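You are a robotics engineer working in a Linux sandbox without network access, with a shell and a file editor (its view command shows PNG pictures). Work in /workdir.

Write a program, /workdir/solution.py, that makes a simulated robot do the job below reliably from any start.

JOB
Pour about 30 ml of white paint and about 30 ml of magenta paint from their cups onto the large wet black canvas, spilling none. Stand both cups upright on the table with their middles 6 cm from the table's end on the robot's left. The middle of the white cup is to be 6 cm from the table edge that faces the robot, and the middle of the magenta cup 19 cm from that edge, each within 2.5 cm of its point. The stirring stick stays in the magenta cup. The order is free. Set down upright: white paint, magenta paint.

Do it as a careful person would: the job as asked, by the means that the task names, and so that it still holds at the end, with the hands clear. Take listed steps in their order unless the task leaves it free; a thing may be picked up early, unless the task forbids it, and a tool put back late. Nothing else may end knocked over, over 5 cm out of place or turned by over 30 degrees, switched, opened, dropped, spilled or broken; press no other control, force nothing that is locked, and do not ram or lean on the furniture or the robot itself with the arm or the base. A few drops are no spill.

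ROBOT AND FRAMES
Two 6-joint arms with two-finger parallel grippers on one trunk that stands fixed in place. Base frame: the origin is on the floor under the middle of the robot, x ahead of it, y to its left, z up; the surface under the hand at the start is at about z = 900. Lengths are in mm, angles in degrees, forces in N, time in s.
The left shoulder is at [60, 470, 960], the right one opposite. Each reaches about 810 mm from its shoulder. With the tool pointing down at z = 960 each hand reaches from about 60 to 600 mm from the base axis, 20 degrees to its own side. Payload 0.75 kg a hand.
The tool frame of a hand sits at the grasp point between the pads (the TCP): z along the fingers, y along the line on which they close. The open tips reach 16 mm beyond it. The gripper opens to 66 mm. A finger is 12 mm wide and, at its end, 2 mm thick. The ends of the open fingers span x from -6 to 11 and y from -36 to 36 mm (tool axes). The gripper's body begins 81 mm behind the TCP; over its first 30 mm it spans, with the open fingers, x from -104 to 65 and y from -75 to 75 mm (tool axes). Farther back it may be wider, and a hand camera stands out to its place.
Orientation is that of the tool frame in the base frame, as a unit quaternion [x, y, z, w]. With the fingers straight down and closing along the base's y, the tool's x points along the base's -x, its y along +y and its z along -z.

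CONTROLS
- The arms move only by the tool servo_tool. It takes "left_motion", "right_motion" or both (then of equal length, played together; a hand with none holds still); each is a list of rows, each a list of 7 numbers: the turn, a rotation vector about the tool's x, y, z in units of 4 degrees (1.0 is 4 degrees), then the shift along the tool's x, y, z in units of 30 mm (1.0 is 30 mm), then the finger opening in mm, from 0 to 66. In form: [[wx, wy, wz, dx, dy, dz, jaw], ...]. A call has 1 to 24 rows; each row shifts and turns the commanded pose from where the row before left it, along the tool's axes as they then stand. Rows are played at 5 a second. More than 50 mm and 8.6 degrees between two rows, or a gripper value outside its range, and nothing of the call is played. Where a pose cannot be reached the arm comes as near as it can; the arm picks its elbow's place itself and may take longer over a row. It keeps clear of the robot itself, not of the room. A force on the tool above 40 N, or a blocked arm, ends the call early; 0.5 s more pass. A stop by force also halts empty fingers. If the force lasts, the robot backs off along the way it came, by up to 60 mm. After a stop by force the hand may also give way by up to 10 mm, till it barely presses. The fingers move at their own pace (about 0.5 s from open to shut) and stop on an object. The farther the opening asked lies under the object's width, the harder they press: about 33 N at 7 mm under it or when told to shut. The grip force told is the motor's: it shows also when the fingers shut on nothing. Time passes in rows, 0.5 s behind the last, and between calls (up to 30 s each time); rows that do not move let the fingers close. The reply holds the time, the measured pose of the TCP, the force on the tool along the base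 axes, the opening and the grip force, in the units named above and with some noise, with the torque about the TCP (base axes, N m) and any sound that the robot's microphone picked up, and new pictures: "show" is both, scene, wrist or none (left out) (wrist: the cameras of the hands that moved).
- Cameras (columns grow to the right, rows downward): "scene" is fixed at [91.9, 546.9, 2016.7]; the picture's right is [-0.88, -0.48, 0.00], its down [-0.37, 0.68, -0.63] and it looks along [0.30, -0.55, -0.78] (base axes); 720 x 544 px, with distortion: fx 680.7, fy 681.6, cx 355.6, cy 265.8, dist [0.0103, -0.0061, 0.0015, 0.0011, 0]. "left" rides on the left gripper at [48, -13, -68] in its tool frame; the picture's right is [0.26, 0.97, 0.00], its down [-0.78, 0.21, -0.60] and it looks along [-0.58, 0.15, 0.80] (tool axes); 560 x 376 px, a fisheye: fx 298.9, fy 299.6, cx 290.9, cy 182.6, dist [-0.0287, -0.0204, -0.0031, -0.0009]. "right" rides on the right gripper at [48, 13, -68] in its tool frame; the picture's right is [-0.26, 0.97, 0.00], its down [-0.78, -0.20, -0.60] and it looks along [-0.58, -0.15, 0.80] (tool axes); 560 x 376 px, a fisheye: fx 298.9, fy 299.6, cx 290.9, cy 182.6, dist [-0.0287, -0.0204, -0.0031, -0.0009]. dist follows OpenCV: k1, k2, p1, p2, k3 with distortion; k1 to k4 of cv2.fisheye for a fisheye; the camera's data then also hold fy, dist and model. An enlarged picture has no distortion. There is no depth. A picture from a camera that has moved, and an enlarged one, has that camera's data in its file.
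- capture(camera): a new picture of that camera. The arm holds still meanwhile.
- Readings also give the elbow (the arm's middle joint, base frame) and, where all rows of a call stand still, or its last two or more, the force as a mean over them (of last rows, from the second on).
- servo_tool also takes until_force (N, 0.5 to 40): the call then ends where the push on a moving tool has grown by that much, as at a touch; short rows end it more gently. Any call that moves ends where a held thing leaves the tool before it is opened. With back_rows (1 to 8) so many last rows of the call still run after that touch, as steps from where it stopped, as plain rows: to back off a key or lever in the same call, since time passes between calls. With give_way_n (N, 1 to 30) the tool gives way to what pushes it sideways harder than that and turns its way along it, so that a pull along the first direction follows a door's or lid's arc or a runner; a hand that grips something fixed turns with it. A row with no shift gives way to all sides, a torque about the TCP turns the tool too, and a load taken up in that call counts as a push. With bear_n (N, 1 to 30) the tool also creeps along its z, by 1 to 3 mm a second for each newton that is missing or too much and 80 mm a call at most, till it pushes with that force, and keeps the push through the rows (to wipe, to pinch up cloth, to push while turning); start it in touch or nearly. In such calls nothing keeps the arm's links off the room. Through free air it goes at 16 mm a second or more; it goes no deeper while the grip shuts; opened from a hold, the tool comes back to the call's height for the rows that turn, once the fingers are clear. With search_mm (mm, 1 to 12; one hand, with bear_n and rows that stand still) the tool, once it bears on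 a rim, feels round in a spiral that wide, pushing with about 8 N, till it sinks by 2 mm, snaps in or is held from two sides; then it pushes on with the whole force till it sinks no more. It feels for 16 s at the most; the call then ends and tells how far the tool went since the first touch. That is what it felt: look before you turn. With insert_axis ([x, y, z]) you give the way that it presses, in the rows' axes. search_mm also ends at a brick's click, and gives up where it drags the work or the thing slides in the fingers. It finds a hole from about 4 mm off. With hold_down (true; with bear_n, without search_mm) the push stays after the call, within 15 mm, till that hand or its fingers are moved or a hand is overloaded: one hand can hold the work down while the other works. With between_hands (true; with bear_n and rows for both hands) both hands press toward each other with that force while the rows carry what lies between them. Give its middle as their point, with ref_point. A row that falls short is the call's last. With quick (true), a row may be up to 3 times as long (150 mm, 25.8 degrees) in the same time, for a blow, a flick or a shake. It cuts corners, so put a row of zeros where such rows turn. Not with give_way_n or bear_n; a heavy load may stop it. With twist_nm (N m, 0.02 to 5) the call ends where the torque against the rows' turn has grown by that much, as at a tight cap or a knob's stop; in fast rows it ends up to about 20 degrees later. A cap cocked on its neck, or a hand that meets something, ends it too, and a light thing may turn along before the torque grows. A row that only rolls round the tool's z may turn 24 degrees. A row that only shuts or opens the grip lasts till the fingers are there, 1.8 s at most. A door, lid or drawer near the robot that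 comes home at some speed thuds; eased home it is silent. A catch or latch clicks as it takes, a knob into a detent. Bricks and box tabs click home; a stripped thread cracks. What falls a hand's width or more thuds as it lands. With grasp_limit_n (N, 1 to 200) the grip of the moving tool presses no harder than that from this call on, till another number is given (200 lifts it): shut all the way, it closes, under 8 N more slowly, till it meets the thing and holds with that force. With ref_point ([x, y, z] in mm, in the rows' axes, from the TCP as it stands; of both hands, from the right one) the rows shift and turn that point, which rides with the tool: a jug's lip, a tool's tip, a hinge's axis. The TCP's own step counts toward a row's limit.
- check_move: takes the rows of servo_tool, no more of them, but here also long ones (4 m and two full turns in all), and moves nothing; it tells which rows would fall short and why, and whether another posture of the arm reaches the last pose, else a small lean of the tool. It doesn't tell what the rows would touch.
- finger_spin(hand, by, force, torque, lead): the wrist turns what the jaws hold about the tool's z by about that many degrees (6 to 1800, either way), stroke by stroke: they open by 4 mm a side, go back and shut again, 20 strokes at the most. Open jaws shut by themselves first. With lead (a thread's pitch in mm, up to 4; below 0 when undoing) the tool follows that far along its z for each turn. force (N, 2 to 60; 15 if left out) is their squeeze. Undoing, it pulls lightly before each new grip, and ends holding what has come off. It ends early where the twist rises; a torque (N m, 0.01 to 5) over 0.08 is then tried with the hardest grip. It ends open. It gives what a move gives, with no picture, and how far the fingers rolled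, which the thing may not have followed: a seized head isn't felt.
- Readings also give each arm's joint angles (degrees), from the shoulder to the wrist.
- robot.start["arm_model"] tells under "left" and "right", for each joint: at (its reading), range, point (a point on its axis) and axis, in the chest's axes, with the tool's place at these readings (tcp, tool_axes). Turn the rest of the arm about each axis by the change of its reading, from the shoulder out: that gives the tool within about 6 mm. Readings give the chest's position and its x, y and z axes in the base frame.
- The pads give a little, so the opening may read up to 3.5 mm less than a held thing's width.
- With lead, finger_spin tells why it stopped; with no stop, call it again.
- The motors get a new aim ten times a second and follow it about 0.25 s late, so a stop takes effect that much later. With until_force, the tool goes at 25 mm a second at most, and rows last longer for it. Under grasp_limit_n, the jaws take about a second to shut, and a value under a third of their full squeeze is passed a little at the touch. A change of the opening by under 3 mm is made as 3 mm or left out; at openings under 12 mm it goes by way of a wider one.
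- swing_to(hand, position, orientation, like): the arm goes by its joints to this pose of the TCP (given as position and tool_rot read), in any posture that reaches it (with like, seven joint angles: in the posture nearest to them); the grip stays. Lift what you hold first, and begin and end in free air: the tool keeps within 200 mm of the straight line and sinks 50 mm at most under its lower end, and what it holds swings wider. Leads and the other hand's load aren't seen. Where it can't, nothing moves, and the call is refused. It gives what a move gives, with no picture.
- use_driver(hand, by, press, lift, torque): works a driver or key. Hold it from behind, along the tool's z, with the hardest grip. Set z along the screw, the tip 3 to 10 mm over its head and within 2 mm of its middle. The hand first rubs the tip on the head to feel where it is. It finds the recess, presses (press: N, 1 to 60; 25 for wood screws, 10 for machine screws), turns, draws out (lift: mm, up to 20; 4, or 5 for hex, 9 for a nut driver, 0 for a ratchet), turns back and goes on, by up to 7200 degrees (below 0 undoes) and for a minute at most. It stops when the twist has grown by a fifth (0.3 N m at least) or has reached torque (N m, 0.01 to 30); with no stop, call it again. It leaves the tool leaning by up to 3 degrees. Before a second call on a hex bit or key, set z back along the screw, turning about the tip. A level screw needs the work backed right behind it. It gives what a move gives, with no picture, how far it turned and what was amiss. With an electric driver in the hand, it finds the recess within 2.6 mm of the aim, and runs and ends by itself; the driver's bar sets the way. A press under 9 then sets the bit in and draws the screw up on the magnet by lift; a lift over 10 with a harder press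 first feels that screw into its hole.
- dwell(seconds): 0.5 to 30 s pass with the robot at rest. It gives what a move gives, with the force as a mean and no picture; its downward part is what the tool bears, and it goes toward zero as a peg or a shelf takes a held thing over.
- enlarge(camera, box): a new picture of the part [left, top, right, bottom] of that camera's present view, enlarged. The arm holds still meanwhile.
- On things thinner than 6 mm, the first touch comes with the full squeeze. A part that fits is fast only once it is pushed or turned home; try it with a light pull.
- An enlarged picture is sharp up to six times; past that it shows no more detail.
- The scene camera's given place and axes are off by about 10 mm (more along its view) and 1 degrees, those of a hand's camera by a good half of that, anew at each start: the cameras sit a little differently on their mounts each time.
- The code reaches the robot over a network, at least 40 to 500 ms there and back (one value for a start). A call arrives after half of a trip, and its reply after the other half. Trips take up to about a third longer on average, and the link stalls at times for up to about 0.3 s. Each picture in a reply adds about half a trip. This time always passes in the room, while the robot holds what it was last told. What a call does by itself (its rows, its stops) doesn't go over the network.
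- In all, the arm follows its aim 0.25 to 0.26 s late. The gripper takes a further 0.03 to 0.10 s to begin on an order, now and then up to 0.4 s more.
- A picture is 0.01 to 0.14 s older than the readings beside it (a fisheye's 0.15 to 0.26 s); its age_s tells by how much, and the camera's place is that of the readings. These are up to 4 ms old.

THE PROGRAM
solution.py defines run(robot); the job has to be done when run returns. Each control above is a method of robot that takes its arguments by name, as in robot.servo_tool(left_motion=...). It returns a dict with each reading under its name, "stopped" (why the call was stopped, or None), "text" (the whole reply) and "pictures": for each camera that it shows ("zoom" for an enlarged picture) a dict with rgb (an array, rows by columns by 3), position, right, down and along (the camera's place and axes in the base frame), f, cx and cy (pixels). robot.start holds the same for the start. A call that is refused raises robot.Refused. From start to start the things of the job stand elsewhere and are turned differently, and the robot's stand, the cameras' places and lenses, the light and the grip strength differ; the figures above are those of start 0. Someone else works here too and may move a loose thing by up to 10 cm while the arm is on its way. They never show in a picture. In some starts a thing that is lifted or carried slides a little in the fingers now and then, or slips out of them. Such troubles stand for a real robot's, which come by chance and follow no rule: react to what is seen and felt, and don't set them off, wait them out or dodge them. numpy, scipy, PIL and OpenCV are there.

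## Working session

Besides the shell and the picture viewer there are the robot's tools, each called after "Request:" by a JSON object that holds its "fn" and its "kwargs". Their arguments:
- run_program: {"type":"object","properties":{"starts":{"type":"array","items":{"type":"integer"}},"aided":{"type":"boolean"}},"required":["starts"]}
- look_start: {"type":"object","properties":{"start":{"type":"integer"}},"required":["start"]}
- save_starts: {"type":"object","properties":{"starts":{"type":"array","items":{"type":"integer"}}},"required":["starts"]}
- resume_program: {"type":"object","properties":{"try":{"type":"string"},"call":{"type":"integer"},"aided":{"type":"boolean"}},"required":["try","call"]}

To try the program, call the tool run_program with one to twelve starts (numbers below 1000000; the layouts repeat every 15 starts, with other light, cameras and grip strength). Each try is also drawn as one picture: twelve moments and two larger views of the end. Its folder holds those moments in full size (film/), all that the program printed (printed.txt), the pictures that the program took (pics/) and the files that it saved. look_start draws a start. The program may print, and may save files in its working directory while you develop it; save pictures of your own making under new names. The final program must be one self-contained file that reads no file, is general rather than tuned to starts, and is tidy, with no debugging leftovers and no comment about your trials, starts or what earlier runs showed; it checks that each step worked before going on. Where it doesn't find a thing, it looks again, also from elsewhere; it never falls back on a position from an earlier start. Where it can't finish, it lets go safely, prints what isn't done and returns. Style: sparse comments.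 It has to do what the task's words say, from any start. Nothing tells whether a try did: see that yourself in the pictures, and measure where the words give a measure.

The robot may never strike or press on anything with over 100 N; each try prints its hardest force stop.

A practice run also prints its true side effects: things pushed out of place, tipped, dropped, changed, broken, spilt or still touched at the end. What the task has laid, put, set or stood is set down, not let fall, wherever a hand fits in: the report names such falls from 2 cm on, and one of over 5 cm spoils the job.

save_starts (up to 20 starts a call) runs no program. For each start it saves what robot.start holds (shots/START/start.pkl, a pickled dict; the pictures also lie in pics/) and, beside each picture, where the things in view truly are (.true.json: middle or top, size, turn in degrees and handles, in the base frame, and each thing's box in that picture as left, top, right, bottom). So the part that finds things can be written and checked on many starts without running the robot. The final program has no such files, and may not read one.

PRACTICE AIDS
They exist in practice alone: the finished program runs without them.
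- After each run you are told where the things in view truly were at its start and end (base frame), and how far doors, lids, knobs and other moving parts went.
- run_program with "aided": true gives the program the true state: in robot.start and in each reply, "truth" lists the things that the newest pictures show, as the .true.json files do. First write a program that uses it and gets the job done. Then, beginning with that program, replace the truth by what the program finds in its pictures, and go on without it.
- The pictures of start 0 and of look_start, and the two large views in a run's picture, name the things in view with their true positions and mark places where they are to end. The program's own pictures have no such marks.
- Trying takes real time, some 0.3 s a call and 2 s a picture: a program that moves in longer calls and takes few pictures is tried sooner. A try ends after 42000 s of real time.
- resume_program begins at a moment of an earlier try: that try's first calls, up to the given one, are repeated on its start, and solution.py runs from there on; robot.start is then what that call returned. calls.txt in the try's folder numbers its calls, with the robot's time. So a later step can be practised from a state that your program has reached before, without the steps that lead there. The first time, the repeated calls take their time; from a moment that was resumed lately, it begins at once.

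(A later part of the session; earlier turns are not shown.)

```bash
cd /workdir/dev; cat src/c_hand.py src/d_cups.py
```

```text
# ---------------------------------------------------------------- hands

Pose = namedtuple("Pose", "position axes")
OPEN, WRIST = 66.0, 200.0
# How far the loaded hand may hang below its aim.
SAG = 42.0
# One open finger in tool axes: edges that its camera sees, and what it hides.
FINGER_EDGES = [((6.4, 33, 16), (-0.3, 33, 16), 8), ((-3, 33.3, 12.7), (-24.4, 38.9, -47.3), 25),
                ((7.9, 36.1, 14.4), (17.3, 55.2, -31.2), 25), ((9, 33.6, 10.4), (17.4, 38.2, -34.1), 14),
                ((3.9, 36.1, -13.3), (9.1, 38.6, -38.9), 10)]
FINGER_SHADE = np.array([(-1.8, 33, 16), (7.9, 33, 16), (7.6, 35.4, 16), (18.4, 57.4, -36.4), (30, 62, -45),
                         (30, 70, -70), (-60, 60, -70), (-40, 39, -62), (-25.6, 39.2, -50.6)])


def facing(heading, pitch):
    """Tool axes for fingers that point that way and close level, the camera on top."""
    return turn(UP, heading) @ turn([0, 1, 0], pitch) @ np.array([[0, 0, 1], [0, -1, 0], [1, 0, 0]])


def wrist_of(pose):
    return pose.position - WRIST * pose.axes[:, 2]


def backed(pose, back, up=0.0):
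    return Pose(pose.position - back * pose.axes[:, 2] + up * UP, pose.axes)


def tipped(pose, toward, degrees):
    return Pose(pose.position, turn(np.cross(UP, level_way(toward)), degrees) @ pose.axes)


def bent(pose, error):
    """A pose turned about its wrist and shifted: the way a hand truly lies off its readings."""
    axes = turn(error[:3]) @ pose.axes
    return Pose(wrist_of(pose) + error[3:6] + WRIST * axes[:, 2], axes)


class Hand:
    """An arm. Its moves take true poses; read and aim are in the motors' terms."""

    def __init__(self, robot, side):
        self.robot, self.side = robot, side
        self.model = robot.start["arm_model"][side]
        self.chest = np.array(robot.start["chest position"], float)
        self.shoulder, elbow, wrist = self.chest + np.array(self.model["point"])[[1, 3, 5]]
        self.span = np.linalg.norm(elbow - self.shoulder) + np.linalg.norm(wrist - elbow) - 6
        self.error, self.doubt = np.zeros(6), np.array([3.5, 3.5, 3.5, 20, 20, 7])
        self.jaw, self.snaps = OPEN, []
        self.take(robot.start)
        self.aim = self.read

    def take(self, reply):
        self.read = Pose(np.array(reply[self.side + "_position"], float),
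                         Rotation.from_quat(reply[self.side + "_tool_rot"]).as_matrix())
        self.width, self.joints = reply[self.side + "_width"], np.array(reply[self.side + "_joint angles"], float)

    @property
    def pose(self):
        return bent(self.read, self.error)

    def joints_for(self, pose, joints):
        """Joint angles near the given ones that reach a pose with room to spare, or None."""
        goal = bent(pose, -self.error)
        at, limits, points, axes = (np.array(self.model[k], float) for k in ("at", "range", "point", "axis"))
        spare = np.where(np.ptp(limits, axis=1) > 0, 6.0, 0.0)
        for _ in range(25):
            turns = Rotation.from_rotvec(axes * np.radians(joints - at)[:, None]).as_matrix()
            rotation, shift, hinges = np.eye(3), self.chest, []
            for point, axis, step in zip(points, axes, turns):
                hinges.append((rotation @ point + shift, rotation @ axis))
                rotation, shift = rotation @ step, shift + rotation @ (point - step @ point)
            tcp, (pivots, ways) = rotation @ self.model["tcp"] + shift, np.array(hinges).transpose(1, 0, 2)
            twist = turn_vector(goal.axes @ np.array(self.model["tool_axes"]) @ rotation.T)
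            miss = np.r_[goal.position - tcp, WRIST * np.radians(twist)]
            if np.linalg.norm(miss) < 1:
                return joints
            slope = np.c_[np.cross(ways, tcp - pivots), WRIST * ways]
            step = np.degrees(np.linalg.solve(slope @ slope.T + 100 * np.eye(len(joints)), slope @ miss))
            joints = np.clip(joints + step / max(1, np.abs(step).max() / 25), limits[:, 0] + spare, limits[:, 1] - spare)
        return None

    def overreach(self, pose):
        """How far a pose has to come in, at its height, for the elbow to stay bent."""
        wrist = wrist_of(pose)
        return apart(wrist, self.shoulder) - np.sqrt(max(self.span ** 2 - (wrist - self.shoulder)[2] ** 2, 0))

    def reaches(self, poses):
        joints = self.joints
        for pose in poses:
            if self.overreach(bent(backed(pose, 0, SAG), -self.error)) > 0:
                return False
            joints = self.joints_for(pose, joints)
            if joints is None or abs(joints[5]) < 14:
                return False
        return True

    def steer(self, goal, mm=30.0, degrees=6.0, rest=0, **options):
        """Takes the aim straight to a goal, by so much a row, and rests there for some rows."""
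        inward = level_way(bearing(self.shoulder - wrist_of(goal)))
        goal = Pose(goal.position + max(self.overreach(goal), 0) * inward, goal.axes)
        start, twist = self.aim, turn_vector(self.aim.axes.T @ goal.axes)
        way = goal.position - start.position
        n = int(max(1, np.ceil(np.linalg.norm(way) / mm), np.ceil(np.linalg.norm(twist) / degrees)))
        rows = [[*twist / n / 4, *way @ start.axes @ turn(twist, k / n) / n / 30, self.jaw] for k in range(n)]
        rows = np.array(rows + [[0] * 6 + [self.jaw]] * rest, float)
        for part in np.array_split(rows, -(-len(rows) // 24)):
            reply = self.robot.servo_tool(**{self.side + "_motion": part.tolist()}, **options)
            self.take(reply)
            if reply["stopped"]:
                self.aim = self.read
                # Friction in a stretched arm reads as a large force.
                self.span -= 12 * (self.overreach(self.read) > -40)
                raise Trouble(f"the {self.side} hand was stopped: {reply['stopped']}")
        # Where the arm falls short of a row, the robot goes on from where it got to.
        lag = self.read.position - goal.position
        fell_short = (apart(lag, 0) > 35 or not -SAG - 30 < lag[2] < 25
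                      or np.linalg.norm(turn_vector(self.read.axes @ goal.axes.T)) > 10)
        self.aim = self.read if fell_short else goal

    def move(self, pose, **how):
        self.steer(bent(pose, -self.error), **how)

    def nudge(self, pose, gain=1.0, **how):
        """Moves the aim by what separates the hand from a pose, which makes up for the joints' lag."""
        now = self.pose
        self.steer(Pose(self.aim.position + gain * (pose.position - now.position),
                        turn(turn_vector(pose.axes @ now.axes.T), gain) @ self.aim.axes), **how)

    def settle(self, pose, within):
        for _ in range(4):
            if np.linalg.norm(self.pose.position - pose.position) < within:
                break
            self.nudge(pose, 0.8, mm=12, degrees=3, rest=1)

    def grip(self, jaw, **options):
        self.jaw = jaw
        self.steer(self.aim, rest=7, **options)

    def camera_mount(self, picture):
        """How the camera sits off its given place, in tool axes, as its pictures of the open fingers show."""
        self.snaps = self.snaps[-11:] + [picture["rgb"]]
        view = View(dict(picture, rgb=np.mean(self.snaps, axis=0)))
        view = view.moved(self.read.axes.T, self.read.position, -self.read.position)
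        fingers = joined(*(segment(np.multiply(a, [1, side, 1]), np.multiply(b, [1, side, 1]), n)
                           for a, b, n in FINGER_EDGES for side in (1, -1)))
        shifts = lattice(spread(12, 1.5), spread(9, 1.5), spread(15, 1.5))
        shift = shifts[view.blurred(1.5).match(placed(fingers, np.eye(3), -shifts)).argmax()]
        return align(lambda p: [(view.moved(turn(p[:3]), view.eye, p[3:]), fingers, 0)],
                     [0, 0, 0, *shift], np.array([0.5, 0.5, 0.5, 5, 5, 5]), [8, 5, 3])

    def picture(self):
        return self.robot.capture(camera=self.side)["pictures"][self.side]

    def look(self):
        picture = self.picture()
        return self.sight(picture, self.camera_mount(picture))

    def sight(self, picture, mount=np.zeros(6)):
        """What the open hand sees in a picture, as a function of its error."""
        view, (tcp, axes) = View(picture), self.read
        view = view.moved(turn(axes @ mount[:3]), view.eye, axes @ mount[3:])
        for side in (1, -1):
            shade = segment(FINGER_SHADE, np.roll(FINGER_SHADE, -1, axis=0), 8)[0].reshape(-1, 3) * [1, side, 1]
            pixels = view.project(tcp + shade @ axes.T).astype(np.int32)
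            cv2.fillPoly(view.usable, [pixels], 0)
            cv2.polylines(view.usable, [pixels], True, 0, 9)
        wrist = wrist_of(self.read)
        return lambda error: view.moved(turn(error[:3]), wrist, error[3:6])


# ---------------------------------------------------------------- the table's end and the cups

def cup_outline(eye, feet, shape):
    """The sides, the near part of the foot and the rim of upright cups."""
    toward = bearing(eye - feet)[..., None]
    girth = shape.foot + (shape.top - shape.foot) * (eye - feet)[..., 2] / shape.height
    half = np.degrees(np.arccos(np.clip(girth / apart(eye, feet), -0.99, 0.99)))[..., None]
    sides = [segment(*(feet + level_way((toward + side * half)[..., 0]) * wall_radius(shape, z) + z * UP
                       for z in (5, shape.height - 8)), 22) for side in (1, -1)]
    return joined(*sides, arc(feet, shape.foot - 0.7, toward + half * np.linspace(-0.85, 0.85, 18)),
                  arc(feet + (shape.height - 1) * UP, shape.rim, toward + np.arange(0, 360, 10)))


def wall_radius(shape, z):
    return shape.foot + (shape.top - shape.foot) * z / shape.height


def front_wall(eye, foot, shape, heights):
    front = bearing(eye - foot) + spread(50, 10)
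    return np.concatenate([arc(foot + z * UP, wall_radius(shape, z), front)[0] for z in heights])


def table_tint(view, corner):
    """The colour of the table's end face, which is lit like the cups' walls."""
    uv = view.project(corner + lattice(np.arange(20, 400, 8), [0], [-12, -18, -24]))
    return np.median(view.sample(view.rgb, uv)[view.sample(view.usable, uv) > 0.5], axis=0) + 2


def paint_in(view, foot, tint):
    """What a cup holds, by the colour of its wall; None where it is hidden."""
    uv = view.project(front_wall(view.eye, foot, SHAPES["other"], range(6, 58, 4)))
    seen = view.sample(view.usable, uv) > 0.5
    if seen.mean() < 0.25:
        return None
    red, green, blue = ((view.sample(view.rgb, uv)[seen] + 2) / tint).T
    if np.percentile(red * blue / green ** 2, 60) > 1.55:
        return "magenta"
    return "white" if np.percentile(red / blue, 75) < 1.1 else "other"


def find_table_end(sight, corner):
    """The error of a hand whose camera looks at the table's end, where neither is well known."""
    eye = sight(np.zeros(6)).eye
    edges = [placed(edge, np.eye(3), corner) for edge in table_edges(eye, corner)]

    def search(errors, shifts, edge, blur):
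        scores = [sight(error).blurred(blur).match(placed(edge, np.eye(3), -shifts), 1, 0.1) for error in errors]
        i, j = np.unravel_index(np.argmax(scores), np.shape(scores))
        return errors[i] + [0, 0, 0, *shifts[j]]

    def fit(error, parts):
        return align(lambda e: [(sight(e), edge, 1) for edge in parts], error, np.array([4, 4, 4, 30, 30, 10]), [8, 5, 3])

    rolls = lattice([0], spread(10, 2), spread(5, 5), [0], [0], [0])
    error = fit(search(rolls, lattice([0], spread(110, 4), spread(30, 10)), edges[0], 2.0), edges[:1])
    error = fit(search([error], lattice(spread(130, 2), [0], [0]), edges[1], 3.0), edges)
    return error if min(sight(error).match(edge, 1, 0.06) for edge in edges) > 0.35 else None


def peaks(places, score, least, gap):
    """The places that score best, no two nearer than the gap."""
    score = score.copy()
    while score.max() > least:
        place = places[score.argmax()]
        score[np.linalg.norm(places - place, axis=1) < gap] = 0
        yield place


def spot_cups(view, corner, tint):
    """The cups along the table's end, by what they hold."""
    feet = corner + lattice(np.arange(24, 560, 4), -np.arange(16, 240, 4), [0])
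    coarse = view.blurred(1.5)
    score = np.max([coarse.match(cup_outline(view.eye, feet, LOOKS[name])) for name in GOALS], axis=0)
    found = {}
    for foot in peaks(feet, score, 0.3, 62):
        found.setdefault(paint_in(view, foot, tint), foot)
    found.pop(None, None)
    return found


def table_end(view, corner, cups):
    """The outlines of the cups and of the table's edges, each with its view and sign."""
    return ([(view, cup_outline(view.eye, foot, LOOKS[name]), 0) for name, foot in cups.items()]
            + [(view, placed(edge, np.eye(3), corner), 1) for edge in table_edges(view.eye, corner)])


def guess_errors(sight, error, corner, cups, name, tint):
    """Hand errors that lay the named cup's outline on a cup of its colour, and the rest on edges."""
    view, middle = sight(error), cups[name] + 50 * UP
    shifts, coarse = lattice(spread(39, 3), spread(39, 3), spread(27, 3)), view.blurred(2.0)
    outline = cup_outline(view.eye, cups[name], LOOKS[name])
    score = coarse.match(placed(outline, np.eye(3), -shifts), 0, 0.06, 0.6)
    fitting = (shift for shift in peaks(shifts, score, 0.7 * score.max(), 14)
               if paint_in(view, cups[name] - shift, tint) == name)
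    parts, guesses = table_end(view, corner, cups), []
    for shift in itertools.islice(fitting, 5):
        for orbit in lattice(*[spread(5, 2.5)] * 3):
            seen = coarse.moved(shift=shift).moved(turn(orbit), middle)
            rotation = error[:3] + orbit
            guesses.append((sum(seen.match(outline, sign, 0.06, 0.6) for _, outline, sign in parts), tuple(shift),
                            np.r_[rotation, seen.eye - sight(np.r_[rotation, 0, 0, 0]).eye]))
    best = {shift: guess for _, shift, guess in sorted(guesses, key=lambda g: -g[0])[::-1]}
    return list(best.values())[-3:]


def fit_cups(sight, guesses, error, doubt, corner, cups, play):
    """Refines a hand's error and the cups' places together. Gives them, and how well each cup shows."""

    def feet(p):
        return {name: at_height(xy, TABLE_Z) for name, xy in zip(cups, p[6:].reshape(-1, 2))}

    def model(p):
        return table_end(sight(p[:6]), corner, feet(p))

    def quality(p):
        return [view.match(outline, sign, 0.03, 0.6) for view, outline, sign in model(p)]

    places = np.ravel([foot[:2] for foot in cups.values()])
    scatter = np.r_[doubt, np.full(len(places), play)]
    best = max((align(model, np.r_[guess, places], scatter, [10, 7, 5, 3, 3], np.r_[error, places]) for guess in guesses),
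               key=lambda p: sum(quality(p)))
    return best[:6], feet(best), dict(zip([*cups, "table"], quality(best)))
```

```bash
cd /workdir/dev; cat src/e_plan.py src/z_debug.py
```

```text
# ---------------------------------------------------------------- room for the hand

# The open gripper as boxes in tool axes: fingers, rail, camera, bracket and wrist.
GRIPPER = np.concatenate([
    lattice(*(np.linspace(low, high, int((high - low) / 20) + 2) for low, high in box)) for box in (
        ((-6, 11), (-38, 38), (0, 16)), ((-15, 15), (-48, 48), (-22, -20)), ((-26, 20), (-60, 60), (-70, -45)),
        ((-20, 20), (-75, 75), (-98, -72)), ((41, 65), (-25, 0), (-93, -69)), ((-108, -20), (-22, 22), (-125, -96)),
        ((-42, 42), (-42, 42), (-240, -110)))])
GRASP_HEIGHT, GRASP_DEPTH, CARRY_Z = 46.0, 4.0, 1180.0
# How far from the cup's axis its paint lands: the way it is tipped, and the way the fingers point.
FALL = {"white": (68.0, 0.0), "magenta": (55.0, -10.0)}
# Where the paint lands, where the cup is shown upright, where it is tipped, and which way.
Pouring = namedtuple("Pouring", "spot shown pose toward")


def holding(foot, heading, pitch, height=GRASP_HEIGHT):
    return Pose(foot + height * UP + GRASP_DEPTH * level_way(heading), facing(heading, pitch))


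def overhead(pose):
    return Pose(at_height(pose.position, CARRY_Z), pose.axes)


class Bench:
    """What is known of the table, and where the left hand can work on it."""

    def __init__(self, hand, corner, canvas):
        self.hand, self.corner, self.canvas = hand, corner, canvas
        self.cups, self.puddles, self.tint = {}, [], None

    def goal(self, name):
        return self.corner + GOALS[name]

    def shoulder(self):
        return self.hand.shoulder + self.hand.error[3:]

    def others(self, name):
        return {other: foot for other, foot in self.cups.items() if other != name}

    def room(self, poses, name):
        """The least gap between the gripper and all but the named cup."""
        points = np.concatenate([pose.position + GRIPPER @ pose.axes.T for pose in poses])
        x, y, z = (points - self.corner).T
        gaps = [(np.maximum(y, -x), z), (-self.canvas.margin(points), points[:, 2] - CANVAS_Z)]
        for other, foot in self.others(name).items():
            shape = SHAPES[other]
            gaps.append((apart(points, foot) - wall_radius(shape, z) - 1, z - shape.tall))
        return min(np.hypot(np.maximum(aside, 0), np.maximum(above, 0)).min() for aside, above in gaps)

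    def entry(self, pose):
        """Where the line of the fingers leaves the table's end behind."""
        inside = self.corner[1] - pose.position[1]
        return backed(pose, max(140.0, (inside + 50) / -pose.axes[1, 2]))

    def way_in(self, name, foot, pitches=(15, 20, 27, 35, 42)):
        """The best heading and pitch to take or leave a cup at this place, or None."""
        ways = []
        for heading, pitch in lattice(np.arange(-115, -39, 5), pitches):
            pose = holding(foot, heading, pitch)
            room = self.room([backed(pose, back) for back in range(0, 181, 20)]
                             + [backed(pose, 0, up) for up in range(30, 151, 30)], name)
            if room >= 7:
                ways.append((min(room, 20) - 0.15 * abs(heading + 72) - 0.8 * pitch, heading, pitch))
        for _, heading, pitch in sorted(ways, reverse=True):
            pose = holding(foot, heading, pitch)
            if self.hand.reaches([self.entry(pose), pose, backed(pose, 0, 170)]):
                return heading, pitch
        return None

    def place_for(self, name, pitch):
        """The free place nearest to a cup's goal, and the heading to leave it with."""
        feet = self.goal(name) + lattice(np.arange(-10, 241, 10), np.arange(-30, 21, 10), [0])
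        for foot in feet[np.argsort(apart(feet, self.goal(name)))]:
            if self.canvas.margin(foot) < -40 and all(apart(foot, cup) > 80 for cup in self.others(name).values()):
                way = self.way_in(name, foot, [pitch])
                if way:
                    return foot, way[0]
        return None

    def way_to_pour(self, name, spot, pitch):
        """How to bring the tipped cup's lip over a spot, or None."""
        radial = bearing(spot - self.shoulder())
        for z, heading in lattice([1050, 1075, 1100], radial - np.array([20, 14, 8])):
            toward = heading - 70
            pose = holding(at_height(spot - FALL[name] @ level_way([toward, heading]), z), heading, pitch, 0)
            for back, up in ((65, 1100), (65, 1135), (30, 1100)):
                shown = Pose(at_height(pose.position - back * level_way(radial), up), facing(radial - 24, pitch))
                path = [shown] + [tipped(pose, toward, degrees) for degrees in (35, 55, 76)]
                if self.room([backed(step, 0, -14) for step in path], name) > 18 and self.hand.reaches(path):
                    return Pouring(at_height(spot, self.canvas.height(spot)), shown, pose, toward)
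        return None

    def pool_margin(self, spots):
        """The way to the canvas's edge, less what paint creeps if a corner that overhangs the table dips."""
        creeps = 28 * level_way(bearing(self.canvas.overhang(self.corner)))
        return np.min([self.canvas.margin(spots + creep) for creep in [0, *creeps]], axis=0)

    def plan_pouring(self, name, pitch):
        """Where to pour: well inside the canvas, and leaving room for both puddles."""
        bearings, reach = lattice(np.arange(-100, 0, 0.75), self.hand.span + 145 - np.arange(0, 400, 5)).T
        spots = at_height(self.shoulder(), CANVAS_Z) + reach[:, None] * level_way(bearings)
        margins = self.pool_margin(spots)
        worth = np.minimum(margins, 125) + 0.1 * margins - 0.1 * np.maximum(reach - 680, 0)
        near = (margins > 70) & (margins < 160)
        spots, worth = spots[near], worth[near]
        others, worth_of_others = (np.array(self.puddles[-1:]), np.inf) if self.puddles else (spots[::3], worth[::3] - 12)
        if name == "white":
            # It would not show on the older paint.
            bare = apart(spots[:, None], self.canvas.middle + self.canvas.painted).min(axis=1, initial=100)
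            worth = worth - 0.5 * (100 - bare)
        merit = np.minimum(worth[:, None], worth_of_others) + 0.33 * np.minimum(apart(spots[:, None], others), 115)
        for spot in spots[np.argsort(-merit.max(axis=1, initial=0))]:
            plan = self.way_to_pour(name, spot, pitch)
            if plan:
                return plan
        raise Trouble("no part of the canvas is within reach")




# ======== development only
import pickle, time
np.set_printoptions(precision=1, suppress=True, linewidth=200)
LOG = []
LEVELS = True
def _log(kind, **kw): LOG.append(dict(kind=kind, **kw))
def _wrap(cls, name, after=None, before=None):
    f = getattr(cls, name)
    def g(self, *a, **k):
        if before: before(self, *a, **k)
        r = f(self, *a, **k)
        if after: after(self, r, *a, **k)
        return r
    setattr(cls, name, g)
def _take(self, r, reply): self.reply = reply
_wrap(Hand, 'take', _take)
def _steer(self, r, goal, *a, **k):
    _log('steer', side=self.side, t=self.reply['clock'], read=tuple(self.read), aim=tuple(self.aim), true=tuple(self.pose), w=self.width, q=self.joints, F=self.reply[self.side + '_force'], g=self.reply[self.side + '_grasp_force'], over=self.overreach(goal), text=self.reply['text'])
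    if self.aim is self.read: print('resync', self.side, self.reply['clock'])
_wrap(Hand, 'steer', _steer)
def _pic(self, r): _log('pic', side=self.side, pic=r, read=tuple(self.read), error=self.error.copy(), t=self.reply['clock'])
_wrap(Hand, 'picture', _pic)
_fit = fit_cups
def fit_cups(sight, guesses, error, doubt, corner, cups, play):
    r = _fit(sight, guesses, error, doubt, corner, cups, play); _log('fit', error0=error, corner=corner, cups0=dict(cups), error=r[0], cups=r[1], shows=r[2])
    return r
def _puddle(self, r, radius):
    J = JOB[0]; _log('puddle', name=self.name, spot=self.spot, area=r, tilt=J.tilt(), t=J.left.reply['clock'], w=J.left.width)
_wrap(Watch, 'puddle', _puddle)
def _sight(self, r, picture, *a): self.raw = picture
_wrap(Hand, 'sight', _sight)
def _find(self, r, cup, half, search):
    _log('find', name=self.name, zoom=self.hand.raw, cup=tuple(cup), read=tuple(self.hand.read), error0=self.hand.error.copy(), error=r[1] if r[2] > .35 else None, shows=r[2], half=half, t=JOB[0].left.reply['clock'])
_wrap(Watch, 'find_cup', _find)
def _contents(self, r, cup): _log('ml', name=self.name, ml=r); print('contents', self.name, r and round(r, 1))
_wrap(Watch, 'contents', _contents)
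_wrap(Watch, 'look_from', lambda self, r, post, cup: print('post', round(bearing(post.axes[:, 2])), f'{self.hidden:.3f}', self.hand.error))
_wrap(Job, 'let_run', lambda self, r, tilt: (_log('run', tilt=self.tilt()), print(f'ran to {self.tilt():.1f} of {tilt:.1f} w {self.left.width - self.grasp.width:.1f}')))
def _level(job, name, foot, heading, tag):
    left = job.left; pose = Pose(foot - 140 * level_way(heading) + 60 * UP, facing(heading, 0))
    left.move(pose, rest=1); left.settle(pose, 10)
    v = left.look()(left.error); u = v.project(foot + 48 * UP); h = 115
    z = job.robot.enlarge(camera='left', box=[int(u[0] - h), int(max(0, u[1] - h)), int(u[0] + h), int(max(0, u[1] - h) + 2 * h)])['pictures']['zoom']
    _log('level', name=name, tag=tag, zoom=z, foot=foot, eye=v.eye, axes=v.axes)
LAST = []
def _before_pick(self, name, heading, pitch):
    print('pick', name, heading, pitch); LAST[:] = [name]
    if LEVELS and self.poured[name] == 0: _level(self, name, self.bench.cups[name], -75, 0)
def _after_pick(self, r, name, *a): _log('held', name=name, grasp=tuple(self.grasp))
_wrap(Job, 'pick', _after_pick, _before_pick)
def _after_free(self, r):
    if LEVELS and r and LAST and self.poured[LAST[0]]: _level(self, LAST[0], self.bench.cups[LAST[0]], -75, 1)
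    LAST[:] = []
_wrap(Job, 'free_hand', _after_free)
def _after_pour(self, r, name): print('poured', name, f'{self.poured[name]:.1f}', 'area', [e['area'] for e in LOG if e['kind'] == 'puddle'][-1:])
_wrap(Job, 'pour', _after_pour)
def _onset(self, r, brim): _log('onset', tilt=r); print('onset', r and round(r, 1), 'brim', brim and round(brim, 1))
_wrap(Job, 'find_onset', _onset)
def _spot(self, r, name, pitch): _log('spot', name=name, spot=r.spot, pose=tuple(r.pose), shown=tuple(r.shown), toward=r.toward, canvas=(self.canvas.middle.copy(), self.canvas.axes), corner=self.corner)
_wrap(Bench, 'plan_pouring', _spot)
JOB = []
_wrap(Job, '__init__', lambda self, r, robot: JOB.append(self))
_run = run
class _Spy:
    def __init__(self, robot): self._r = robot
    def __getattr__(self, k): return getattr(self._r, k)
    def capture(self, **k):
        r = self._r.capture(**k)
        if r.get('truth'): _log('truth', things=[t for t in r['truth'] if 'cup' in t['name'] or 'canvas' in t['name']], t=r.get('clock'))
        return r
def run(robot):
    try: _run(_Spy(robot))
    finally:
        _log('end', scene=robot.capture(camera='scene')['pictures']['scene'], t=JOB[0].left.reply['clock'])
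        pickle.dump(LOG, open('log.pkl', 'wb'))
```

```bash
cd /workdir/dev; cat src/f_job.py
```

```text
# ---------------------------------------------------------------- watching the paint

def volume(shape, level):
    """The ml in an upright cup."""
    z = np.linspace(1.5, level, 100)
    return np.mean(np.pi * (wall_radius(shape, z) - 0.5) ** 2) * np.ptp(z) / 1000


def capacity(shape, tilt):
    """The ml that a cup keeps at this tilt."""
    z = np.linspace(1.5, shape.height, 200)
    r = wall_radius(shape, z) - 0.5
    x = np.clip((r[-1] - (shape.height - z) / np.tan(np.radians(tilt))) / r, -1, 1)
    return np.mean(r * r * (np.arccos(x) - x * np.sqrt(1 - x * x))) * np.ptp(z) / 1000


def brim_tilt(shape, ml):
    return brentq(lambda tilt: capacity(shape, tilt) - np.clip(ml, 2, 200), 5, 89.9)


def paint_map(view, name):
    """Over 1 where a picture has that paint's colour."""
    colours = view.rgb / np.percentile(view.rgb.max(axis=2), 98)
    return colours.min(axis=2) / 0.25 if name == "white" else colours @ np.float32([1, -2, 1]) / 0.3


def face_cup(sight, error, foot, name, search):
    """The error of a hand whose camera looks at a cup, searched for so many mm, and how well the cup shows."""
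    start, shape = sight(error), SHAPES[name]
    painted = (paint_map(start, name) > 1).astype(np.float32)
    wall = front_wall(start.eye, foot, shape, (8, 18, 28))

    def model(e):
        return [(sight(e), cup_outline(sight(e).eye, foot, shape), 0)]

    def rate(view, shifts=np.zeros((1, 3)), faint=0.03):
        coloured = view.sample(painted, view.project(wall - shifts[:, None])).mean(axis=1) > 0.55
        return view.match(placed(cup_outline(view.eye, foot, shape), np.eye(3), -shifts), 0, faint) * coloured

    shifts = lattice(spread(search, search / 20), spread(search, search / 20), spread(search, search / 5)) @ start.axes
    blur = start.focal[0] / np.linalg.norm(foot - start.eye) * search / 30
    fits = [align(model, error + np.r_[0, 0, 0, shift], np.array([3.5, 3.5, 3.5, 15, 15, 15]),
                  [4 * blur, 3 * blur, 2 * blur, 3, 3], error)
            for shift in itertools.islice(peaks(shifts, rate(start.blurred(blur), shifts, 0.06), 0, search / 5), 5)]
    return max(((e, rate(sight(e))[0]) for e in fits), key=lambda fit: fit[1], default=(error, 0))


def paint_level(view, foot, name):
    """The height at which the paint meets the cup's near wall, or None.

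    Both walls are coated to above the paint. White paint is brighter than its coat; magenta has a bright rim.
    """
    step, around = 0.25, np.arange(-35, 55, 0.5)
    heights = np.arange(0, 70, step)
    wall = [arc(foot + z * UP, wall_radius(SHAPES[name], z), bearing(view.eye - foot) + around)[0] for z in heights]
    shade = np.log(view.sample(view.rgb, view.project(wall)) + 8)[..., 1:].mean(axis=2)
    shade = cv2.GaussianBlur(shade, (0, 0), sigmaX=4, sigmaY=1.5)
    below, above = np.roll(shade, 5, axis=0), np.roll(shade, -5, axis=0)
    mark, lowest, highest = (below - above, 12, 56) if name == "white" else (1.5 * shade - above - below / 2, 6, 62)
    rows = np.flatnonzero((heights > lowest) & (heights < highest))
    lines = [np.take_along_axis(mark, rows[:, None] + np.rint(slant * np.sin(np.radians(around)) / step).astype(int), 0)
             for slant in spread(3, 0.5)]
    score = np.percentile(lines, [30, 45, 60], axis=2).mean(axis=0).max(axis=0)
    score -= np.median(score)
    levels = list(peaks(heights[rows, None], score, max(0.025, 0.6 * score.max()), 4))
    return min(levels)[0] if levels and min(levels)[0] < highest - 2 else None


class Watch:
    """The right hand's camera on the held cup, and on the spot where its paint is to land."""
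    HEADINGS, HALF, STEP = (88, 66, 102, 77), 130.0, 1.25

    def __init__(self, hand):
        self.hand, self.oriented = hand, False
        self.name = self.spot = self.sight = self.before = self.hidden = None

    def look_from(self, post, cup):
        """Takes the hand there, and notes how much of the spot is hidden by glare or older paint."""
        hand = self.hand
        for _ in range(2):
            hand.move(backed(post, 0, 20), rest=1)
            hand.settle(post, 12)
            hand.steer(hand.aim, rest=3)
            self.sight, expected = hand.sight(hand.picture()), hand.pose.position
            _, error, shows = self.find_cup(cup, 140, 30 if self.oriented else 60)
            if shows > 0.4:
                hand.error, self.oriented = error, True
            if np.linalg.norm(hand.pose.position - expected) < 18:
                break
        paint, places = self.chart()
        self.hidden = np.mean(paint[apart(places, self.spot) < 45] > 1) if self.oriented else 1.0

    def take_post(self, name, cup, spot):
        """Sets the hand where it sees the cup, and the most of the spot."""
        self.name, self.spot, self.before = name, spot, None
        posts = [Pose(cup.middle - 220 * level_way(heading) + 15 * level_way(heading - 90) + 35 * UP, facing(heading, -4))
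                 for heading in self.HEADINGS]
        posts, flaws = [post for post in posts if self.hand.reaches([post])] or posts[1:2], []
        for post in posts:
            self.look_from(post, cup)
            if self.hidden < 0.02:
                return
            flaws.append(self.hidden)
        self.look_from(posts[np.argmin(flaws)], cup)
        if self.hidden > 0.6:
            raise Trouble(f"the right hand's camera gets no view of where the {self.name} paint would land")

    def find_cup(self, cup, half, search):
        """Enlarges the held cup. Gives that view, the hand's error by it, and how well the cup shows."""
        hand, view = self.hand, self.sight(self.hand.error)
        corner = np.clip(view.project(cup.middle) - half, 0, np.array(view.usable.shape[::-1]) - 2 * half).astype(int)
        reply = hand.robot.enlarge(camera=hand.side, box=[*corner.tolist(), *(corner + 2 * half).tolist()])
        sight = hand.sight(reply["pictures"]["zoom"])
        error, shows = face_cup(sight, hand.error, cup.foot, self.name, search)
        return sight(error), error, shows

    def contents(self, cup):
        """The ml in the held cup, or None."""
        shape = SHAPES[self.name]
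        for half, search in ((85, 20), (120, 40)):
            view, _, shows = self.find_cup(cup, half, search)
            level = shows > 0.53 and paint_level(view, cup.foot, self.name)
            if level:
                lean = cup.axis @ level_way(bearing(view.eye - cup.foot))
                return volume(shape, level - lean * wall_radius(shape, level))
        return None

    def chart(self):
        """The canvas round the spot from above: over 1 where it looks like paint or is hidden. Also the places."""
        view = self.sight(self.hand.error)
        paint = np.where(view.usable > 0, paint_map(view, self.name), np.float32(2))
        return view.from_above(paint, self.spot, self.HALF, self.STEP)

    def puddle(self, radius):
        """The area of the paint that has landed near the spot since the first call."""
        self.sight = self.hand.sight(self.hand.picture())
        paint, places = self.chart()
        if self.before is None:
            self.before = cv2.dilate(paint, np.ones((5, 5)))
        fresh = cv2.morphologyEx((paint - self.before > 1).astype(np.uint8), cv2.MORPH_OPEN, np.ones((3, 3)))
        # The cup itself shows beyond the spot.
        middle = self.spot - 15 * level_way(bearing(self.hand.pose.axes[:, 2]))
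        return fresh[apart(places, middle) < radius].sum() * self.STEP ** 2


# ---------------------------------------------------------------- the job

# Where the left hand looks from: offset from the table's corner, heading and pitch.
LOOKOUTS = [((100, 220, 260), -80, 17), ((250, 250, 170), -80, 15), ((150, 250, 190), -90, 12),
            ((220, 170, 270), -85, 25), ((130, 110, 290), -80, 30)]
# The thin cups are met lightly, and then held with less than would crack them.
TOUCH_N, GRIP_N = 4.0, 8.0
# No paint runs below the first tilt, and the cups are not tipped beyond the second.
DRY_TILT, STEEPEST = 44.0, 83.0
# Thick paint runs only once the cup is about this many degrees past the brim.
RUN_LAG = 3.0
# The degrees by which that lag grows in a pour, and the square mm that a ml covers.
DRAG, AREA_PER_ML = {"white": 0.2, "magenta": 1.0}, {"white": 280.0, "magenta": 335.0}
ENOUGH_ML = 25.0
Grasp = namedtuple("Grasp", "name foot heading pitch height upward width")
HeldCup = namedtuple("HeldCup", "foot middle axis")


class Job:
    def __init__(self, robot):
        self.robot = robot
        self.left, self.right = Hand(robot, "left"), Hand(robot, "right")
        self.watch = Watch(self.right)
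        self.scene, self.bench, self.grasp, self.among_cups = None, None, None, False
        self.poured, self.pending = dict.fromkeys(GOALS, 0.0), set(GOALS)

    def overlook(self):
        return read_scene(self.robot.capture(camera="scene")["pictures"]["scene"], self.scene)

    def rest_right(self):
        self.right.move(Pose(np.array([400.0, -420.0, 1180.0]), facing(80, 70)), mm=40, degrees=8)

    def begin(self):
        """Finds the table and the canvas, with the arms moved out of the scene camera's way."""
        self.left.move(Pose(np.array([390.0, 500.0, 1180.0]), facing(-80, 17)), mm=40, degrees=8)
        self.scene = self.overlook()
        self.rest_right()
        self.scene = self.scene or self.overlook()
        if not self.scene:
            self.left.move(Pose(np.array([400.0, 650.0, 1180.0]), facing(0, 70)), mm=40, degrees=8)
            self.right.move(Pose(np.array([400.0, -650.0, 1180.0]), facing(0, 70)), mm=40, degrees=8)
            self.scene = self.overlook()
        if not self.scene:
            raise Trouble("the table and the canvas were not found")
        self.bench = Bench(self.left, self.scene.corner, self.scene.canvas)

    def survey(self):
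        """Finds the table's corner and the cups, from further places where need be."""
        left, bench = self.left, self.bench
        bench.cups = {}
        for offset, heading, pitch in LOOKOUTS:
            pose = Pose(bench.corner + offset, facing(heading, pitch))
            left.move(pose, mm=40, degrees=8, rest=1)
            left.settle(pose, 25)
            sight = left.look()
            error = find_table_end(sight, bench.corner)
            if error is None:
                continue
            bench.tint = table_tint(sight(error), bench.corner)
            cups = spot_cups(sight(error), bench.corner, bench.tint)
            left.error, cups, shows = fit_cups(sight, [error], left.error, left.doubt, bench.corner, cups, 40)
            bench.cups.update({name: foot for name, foot in cups.items()
                               if shows[name] > 0.43 and paint_in(sight(left.error), foot, bench.tint) == name})
            if all(name in bench.cups for name in GOALS):
                return

    def look_closely(self, name):
        left, bench, sight = self.left, self.bench, self.left.look()
        near = {other: foot for other, foot in bench.cups.items() if other in GOALS and apart(foot, bench.cups[name]) < 170}
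        guesses = [left.error, *guess_errors(sight, left.error, bench.corner, near, name, bench.tint)]
        error, cups, shows = fit_cups(sight, guesses, left.error, left.doubt, bench.corner, near, 6)
        if shows[name] < 0.36 or shows["table"] < 0.2 or paint_in(sight(error), cups[name], bench.tint) != name:
            raise Trouble(f"the {name} cup is not where it was")
        left.error, left.doubt, bench.cups[name] = error, np.array([2, 2, 2, 8, 8, 5]), cups[name]

    def pick(self, name, heading, pitch):
        left, cups = self.left, self.bench.cups

        def grasp():
            return holding(cups[name], heading, pitch)

        left.move(backed(self.bench.entry(grasp()), 20, 30))
        self.among_cups = True
        left.move(backed(grasp(), 135, 25), rest=1)
        left.settle(backed(grasp(), 135, 25), 12)
        self.look_closely(name)
        for _ in range(4):
            left.nudge(backed(grasp(), 72), mm=20, rest=2)
            self.look_closely(name)
            if abs((grasp().position - left.pose.position) @ grasp().axes[:, 1]) < 8:
                break
        for back in (48, 28, 0):
            left.nudge(backed(grasp(), back), mm=10, rest=1)
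        left.grip(0, grasp_limit_n=TOUCH_N)
        left.grip(0, grasp_limit_n=GRIP_N)
        height = left.pose.position[2] - TABLE_Z
        if abs(left.width + 2 - 2 * wall_radius(SHAPES[name], height)) > 5:
            raise Trouble(f"the fingers missed the {name} cup")
        self.grasp = Grasp(name, cups[name], heading, pitch, height, left.pose.axes.T @ UP, left.width)
        left.steer(backed(left.aim, 0, 100), mm=12)
        self.check_grip()
        left.move(overhead(grasp()), mm=20)
        self.check_grip()

    def holds(self):
        return self.grasp is not None and self.left.width > self.grasp.width - 12

    def check_grip(self):
        if not self.holds():
            raise Trouble("the cup has left the fingers")

    def held_height(self):
        """How high the fingers are on the cup, which gets wider as it slides down."""
        shape = SHAPES[self.grasp.name]
        slid = (self.left.width - self.grasp.width) / 2 * shape.height / (shape.top - shape.foot)
        return self.grasp.height + np.clip(slid - 1, 0, 30)

    def cup_axis(self):
        return self.left.pose.axes @ self.grasp.upward

    def tilt(self):
        return np.degrees(np.arccos(min(self.cup_axis()[2], 1)))

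    def tip_by(self, degrees_more, **how):
        self.left.steer(tipped(self.left.aim, bearing(self.cup_axis()), degrees_more), **how)
        self.check_grip()

    def show(self, plan):
        """Holds the cup upright before the right hand's camera, till its paint lies level."""
        left = self.left
        if self.tilt() > 20:
            self.tip_by(30 - self.tilt(), degrees=4, rest=8)
            left.nudge(backed(plan.shown, 0, 10), mm=15, degrees=3, rest=1)
        else:
            left.move(backed(plan.shown, 0, 35), mm=15, rest=1)
        left.settle(plan.shown, 15)
        left.nudge(plan.shown, 0.7, rest=20)
        self.check_grip()
        middle = left.pose.position - GRASP_DEPTH * level_way(bearing(left.pose.axes[:, 2]))
        return HeldCup(middle - self.held_height() * UP, middle, self.cup_axis())

    def tip(self, plan, tilt):
        """Brings the cup's lip over the spot, and up to a tilt at which nothing runs yet."""
        pose = tipped(plan.pose, plan.toward, min(40, tilt - 4))
        self.left.nudge(backed(pose, 0, 12), mm=15, degrees=3, rest=1)
        self.left.settle(pose, 10)
        self.tip_by(tilt - self.tilt() - 1, degrees=2, rest=3)

    def let_run(self, tilt):
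        """Tilts slowly this far, and waits for the paint to stop running."""
        tilt = min(tilt, STEEPEST)
        for _ in range(8):
            if self.tilt() < tilt - 0.3:
                self.tip_by(min(tilt - self.tilt(), 4), degrees=0.2, rest=2)
        self.left.steer(self.left.aim, rest=23)

    def find_onset(self, brim):
        """Tilts by steps, fine ones near the brim, till paint lands. Gives the tilt at which it began, or None."""
        first, last = (brim - 3, brim + 8) if brim else (DRY_TILT, 75)
        self.watch.puddle(65)
        for _ in range(40):
            step = np.clip(first - self.tilt(), 1, 3)
            self.tip_by(step, degrees=1.5, rest=7)
            area = self.watch.puddle(65)
            if area > 40:
                return self.tilt() - min(area / 900, step + 0.2)
            if self.tilt() > min(last, STEEPEST):
                break
        return None

    def plan_pouring(self, name):
        self.rest_right()
        bench, now = self.bench, self.overlook()
        if now and now.canvas.shows(now.view).sum() > bench.canvas.shows(now.view).sum() + 0.5:
            bench.canvas = now.canvas
        return bench.plan_pouring(name, self.grasp.pitch)

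    def pour(self, name):
        """Tilts the cup past the onset by as much as holds the amount, and tops up if too little has gone."""
        shape, watch, plan = SHAPES[name], self.watch, self.plan_pouring(name)
        self.bench.puddles.append(plan.spot)
        if not watch.oriented:
            self.right.error[3:] = self.left.error[3:]
        self.left.move(overhead(plan.shown), mm=20, degrees=3)
        cup = self.show(plan)
        watch.take_post(name, cup, plan.spot)
        seen = watch.contents(cup)
        self.tip(plan, DRY_TILT)
        onset = self.find_onset(seen and brim_tilt(shape, seen))
        if seen and onset and onset < brim_tilt(shape, seen) - 4:
            seen = None
        earlier, due = self.poured[name], AMOUNT_ML - self.poured[name]
        full = seen or capacity(shape, (onset or self.tilt()) - RUN_LAG)
        lag = onset - brim_tilt(shape, full) + DRAG[name] if onset else RUN_LAG
        tilt = brim_tilt(shape, full - due) + lag if onset else self.tilt()
        for top_up in range(3):
            if top_up:
                self.tip(plan, tilt - 2)
                tilt = brim_tilt(shape, full - due + 1) + lag
            try:
                self.let_run(tilt)
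            finally:
                tilt = self.tilt()
                tipped_out = full - capacity(shape, tilt - lag)
                self.poured[name] = max(self.poured[name], earlier + tipped_out)
            cup = self.show(plan)
            kept, area = seen and watch.contents(cup), watch.puddle(110)
            # The level, the puddle and the tilt each tell what has gone, and any one of them may mislead.
            signs = [full - kept] if kept and kept < full + 4 else []
            if watch.hidden < 0.2:
                signs.append(area / AREA_PER_ML[name])
            if onset or not signs:
                signs.append(tipped_out)
            gone = np.median(signs)
            self.poured[name], lag = earlier + gone, tilt - brim_tilt(shape, full - gone)
            if self.poured[name] > ENOUGH_ML:
                break
        self.pending.discard(name)

    def put(self, back_home):
        """Stands the held cup as near its goal as there is room, or else where it was."""
        left, grasp = self.left, self.grasp
        if self.tilt() > 20:
            left.steer(tipped(backed(left.aim, 0, 50), bearing(self.cup_axis()), -self.tilt()), degrees=4, rest=5)
        place = None if back_home else self.bench.place_for(grasp.name, grasp.pitch)
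        foot, heading = place or (grasp.foot, grasp.heading)
        pose = holding(foot, heading, grasp.pitch, self.held_height())
        left.move(overhead(left.pose), mm=20)
        left.move(overhead(pose), mm=20, degrees=3)
        left.move(backed(pose, 0, 60), mm=15, rest=1)
        self.check_grip()
        pose = holding(foot, heading, grasp.pitch, self.held_height())
        for up in (30, 10, -2, -2, -2, -2):
            if left.pose.position[2] > pose.position[2] + max(up, 1):
                left.nudge(backed(pose, 0, up), mm=6, rest=1)
        if left.pose.position[2] > pose.position[2] + 12 or apart(left.pose.position, pose.position) > 25:
            raise Trouble(f"the {grasp.name} cup did not come down on the table")
        self.bench.cups[grasp.name] = foot

    def free_hand(self):
        """Sets down what the left hand holds and draws the hand back. False if it can't."""
        left = self.left
        for attempt in range(4):
            if not self.among_cups:
                break
            try:
                if self.holds():
                    self.put(attempt > 1)
                self.grasp = None
                left.grip(OPEN)
                left.steer(backed(left.aim, 50), mm=10)
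                left.move(backed(self.bench.entry(left.pose), 0, 30), mm=25)
                self.among_cups = False
            except Trouble as trouble:
                print(trouble)
        return not self.among_cups

    def in_place(self, name, within):
        foot = self.bench.cups.get(name) if self.bench else None
        return foot is not None and apart(foot, self.bench.goal(name)) <= within

    def serve(self):
        """Takes up one cup that needs it, and pours from it if that is due. False if there is none."""
        if self.bench is None:
            self.begin()
        self.survey()
        for name in GOALS:
            due = name in self.pending and self.poured[name] <= ENOUGH_ML
            if name in self.bench.cups and (due or not self.in_place(name, 15)):
                way = self.bench.way_in(name, self.bench.cups[name])
                if way:
                    self.pick(name, *way)
                    if due and way[1] < 25:
                        self.pour(name)
                    return True
        return False

    def report(self):
        for name in GOALS:
            if self.poured[name] <= ENOUGH_ML:
                print(f"Not done: only {self.poured[name]:.0f} ml of the {name} paint are poured")
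            if not self.in_place(name, 25):
                print(f"Not done: the {name} cup is not seen to stand at its place")


def run(robot):
    job = Job(robot)
    for _ in range(8):
        try:
            if not job.serve():
                job.rest_right()
                break
        except Trouble as trouble:
            print(trouble)
        if not job.free_hand():
            print("Not done: the left hand could not be freed")
            break
    job.report()
```

```bash
cd /workdir/dev; cat t_replay.py t_survey.py t_close.py t_sur.py; ls /workdir; ls /workdir/* -d; nproc; tail -40 /workdir/solution.py
```

```text
from rp import *
from land2 import loadpic
def read_of(p,n):
    s=pickle.load(open(f'/workdir/shots/{n%15}/start.pkl','rb'));q=s['pictures']['left'];A=Rotation.from_quat(s['left_tool_rot']).as_matrix()
    C0=np.array([q['right'],q['down'],q['along']]).T;C=np.array([p['right'],p['down'],p['along']]).T
    R=Rotation.from_matrix(C@C0.T@A).as_matrix();return Pose(np.array(p['position'])-R@A.T@(np.array(q['position'])-s['left_position']),R)
def sights(run):
    n=int(run.split('start')[1]);r=Fake(n%15);h=Hand(r,'left')
    for f in sorted(glob.glob(f'/workdir/runs/{run}/pics/*left.png'))[1:]:
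        r.pic=loadpic(f);h.read=read_of(r.pic,n);yield f[-12:-9],h.read,h.look()
if __name__=='__main__':
    run=sys.argv[1];c=read_scene(loadpic(sorted(glob.glob(f'/workdir/runs/{run}/pics/*scene.png'))[1])).corner;ims=[]
    for k,read,sight in sights(run):
        if read.position[2]<1030:continue
        e=find_table_end(sight,c)
        if e is None:ims.append(overlay(sight(np.zeros(6)),c,{},k+' none'));continue
        t=table_tint(sight(e),c);cups=spot_cups(sight(e),c,t);e,cups,shows=fit_cups(sight,[e],np.zeros(6),np.array([3.5,3.5,3.5,20,20,7]),c,cups,40)
        print(k,e.round(1),{n:(f-c)[:2].round() for n,f in cups.items()},{n:round(float(q),2) for n,q in shows.items()});ims.append(overlay(sight(e),c,cups,k))
    grid(ims,3)
from fake import *
exec(src('a_core','b_scene','c_hand','d_cups'))
HE=pickle.load(open('he1.pkl','rb'));ims=[]
NM={'white':'white paint cup','magenta':'magenta paint cup'}
for s in S:
    r=Fake(s);h=Hand(r,'left');D=data(s);T=truth(s);tb=T['island top']['centre'];c0=np.array([tb[0]-591,tb[1]+729,900])
    c,cv=read_scene(r.start['pictures']['scene'])
    t=time.time();put(h,D['s2']);sight=h.look();e=find_table_end(sight,c);t1=time.time()-t
    if e is None:print(s,'no table');continue
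    cups=spot_cups(sight(e),c);t2=time.time()-t
    e2,cups2,q=fit_cups(sight,e,c,cups);t3=time.time()-t
    def rep(e,cups,k):
        P=bent(h.read,e);return f"rot {turn_vector(P.axes@HE[s,k][4].T)} tcp {P.position-c-(HE[s,k][3]-c0)} "+' '.join(f"{n[0]}{(cups[n]-c-(np.array(T[NM[n]]['centre'])-c0))[:2]}" if n in cups else f'NO {n}' for n in NM)
    print(s,rep(e,cups,'s2'),'|',rep(e2,cups2,'s2'),{k[0]:round(float(v),2) for k,v in q.items()},f'{t1:.1f} {t2:.1f} {t3:.1f}')
    v=sight(e2);im=np.clip(v.colour*200,0,255).astype(np.uint8)
    for n,f in cups2.items():drawo(v,cup_outline(v.eye,f,SHAPES[n]),im,{'white':(0,255,0),'magenta':(0,255,255),'other':(0,0,255)}[n])
    for o in table_edges(v.eye,c):drawo(v,placed(o,np.eye(3),c),im)
    ims.append(im[:260,:500])
grid(ims,4)
from gt import *
import multiprocessing as mp
X=dataset();G=pickle.load(open('gt.pkl','rb'))
def one(k):
    x=X[k];rng=np.random.default_rng(k);out=[]
    if x['survey']:return ''
    g=G[x['run'],x['t']];P=bent(x['read'],g)
    name=min(GOALS,key=lambda n:np.linalg.norm(np.cross(x['cups'][n]+46*UP-P.position,P.axes[:,2])))
    near={n:f for n,f in x['cups'].items() if n in GOALS and apart(f,x['cups'][name])<170}
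    e0,c0,q0=fit_cups(x['sight'],[g],g,np.array([4,4,4,20,20,10.]),x['c'],near,5);P=bent(x['read'],e0)
    for j in range(3):
        orb=rng.normal(size=3)*2.5;v=x['sight'](e0).moved(shift=rng.normal(size=3)*[12,12,8]).moved(turn(orb),near[name]+50*UP);r=e0[:3]+orb
        e=np.r_[r,v.eye-x['sight'](np.r_[r,0,0,0]).eye];cups={n:f+[*rng.normal(size=2)*4,0] for n,f in near.items()}
        t=time.time();gs=guess_errors(x['sight'],e,x['c'],cups,name)
        if not gs:out.append('NONE');continue
        e1,c1,q=fit_cups(x['sight'],gs,e,np.array([3,3,3,15,15,10.]),x['c'],cups,6);Q=bent(x['read'],e1)
        d=(c1[name]+46*UP-Q.position)@Q.axes-(c0[name]+46*UP-P.position)@P.axes
        out.append(f"d{np.linalg.norm(d):.1f} r{np.linalg.norm(e1[:3]-e0[:3]):.1f} p{np.linalg.norm(Q.position-P.position):.0f} q{q[name]:.2f}/{q['table']:.2f}")
    return f"{x['run'][4:]} {x['t']:.0f} {name[0]} {np.linalg.norm(near[name]+46*UP-P.position):.0f} q{q0[name]:.2f}/{q0['table']:.2f} | "+' | '.join(out)+f' {time.time()-t:.1f}s\n'
cv2.setNumThreads(1)
with mp.Pool(2) as p:print(''.join(p.map(one,range(len(X)),1)))
from rp import *
A=[];B=[]
for d in sorted(glob.glob('/workdir/runs/01[4578]*/log.pkl')+glob.glob('/workdir/runs/022*/log.pkl')+[f for a in sys.argv[1:] for f in glob.glob(f'/workdir/runs/{a}*/log.pkl')]):
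    run=d.split('/')[-2];L=pickle.load(open(d,'rb'));o=run[:3]+run[9:];buf=[]
    for i,e in enumerate(L):
        if e['kind']=='fit' and L[i-1]['kind']=='pic':
            read=Pose(*L[i-1]['read'])
            if read.position[2]>1030:buf=[];continue
            buf.append((read,e))
        if e['kind']=='held':
            name=e['name'];o+=f' | {name[0]}'
            for k,(read,f) in enumerate(buf):
                w=wrist_of(read);e0,e1=f['error0'],f['error'];q=turn(e1[:3]).T@(f['cups'][name]+46*UP-w-e1[3:])
                s=w+e0[3:]+turn(e0[:3])@q-f['cups0'][name]-46*UP;o+=f' {s.round().astype(int)}';(B if k else A).append(s)
            buf=[]
    print(o)
for X in (A,B):X=np.array(X);print(len(X),'mean',X.mean(0).round(),'sd',X.std(0).round(),'xy pct',np.percentile(np.hypot(X[:,0],X[:,1]),[50,80,90,100]).round())
dev
pics
runs
shots
solution.py
start0
/workdir/dev
/workdir/pics
/workdir/runs
/workdir/shots
/workdir/solution.py
/workdir/start0
2

    def report(self):
        for name in GOALS:
            if self.poured[name] <= ENOUGH_ML:
                print(f"Not done: only {self.poured[name]:.0f} ml of the {name} paint are poured")
            if not self.in_place(name, 25):
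                print(f"Not done: the {name} cup is not seen to stand at its place")


def run(robot):
    job = Job(robot)
    for _ in range(8):
        try:
            if not job.serve():
                job.rest_right()
                break
        except Trouble as trouble:
            print(trouble)
        if not job.free_hand():
            print("Not done: the left hand could not be freed")
            break
    job.report()

_survey = Job.survey
_DONE = set()
def survey(self):
    _survey(self)
    name = next((n for n in GOALS if n in self.pending), None)
    if name and name not in _DONE and name in self.bench.cups:
        _DONE.add(name)
        rng = np.random.default_rng(int(abs(self.robot.start['pictures']['scene']['position'][0]) * 10) + len(_DONE))
        size = rng.choice([18, 28, 40, 60, 90]); true = self.bench.cups[name].copy()
        for _ in range(500):
            off = size * level_way(rng.uniform(0, 360)); self.bench.cups[name] = true + off; rel = true + off - self.bench.corner
            if rel[1] < -30 and rel[0] > 30 and off[1] > -40 and all(apart(true + off, f) > 72 for f in self.bench.others(name).values()) and self.bench.way_in(name, true + off): break
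        else: self.bench.cups[name] = true
        print('inject', name, (self.bench.cups[name] - true)[:2].round())
Job.survey = survey
def pour(self, name): self.pending.discard(name); self.poured[name] = 30; print('held', name, (self.grasp.foot - self.bench.corner)[:2].round(), self.left.error.round())
Job.pour = pour
```

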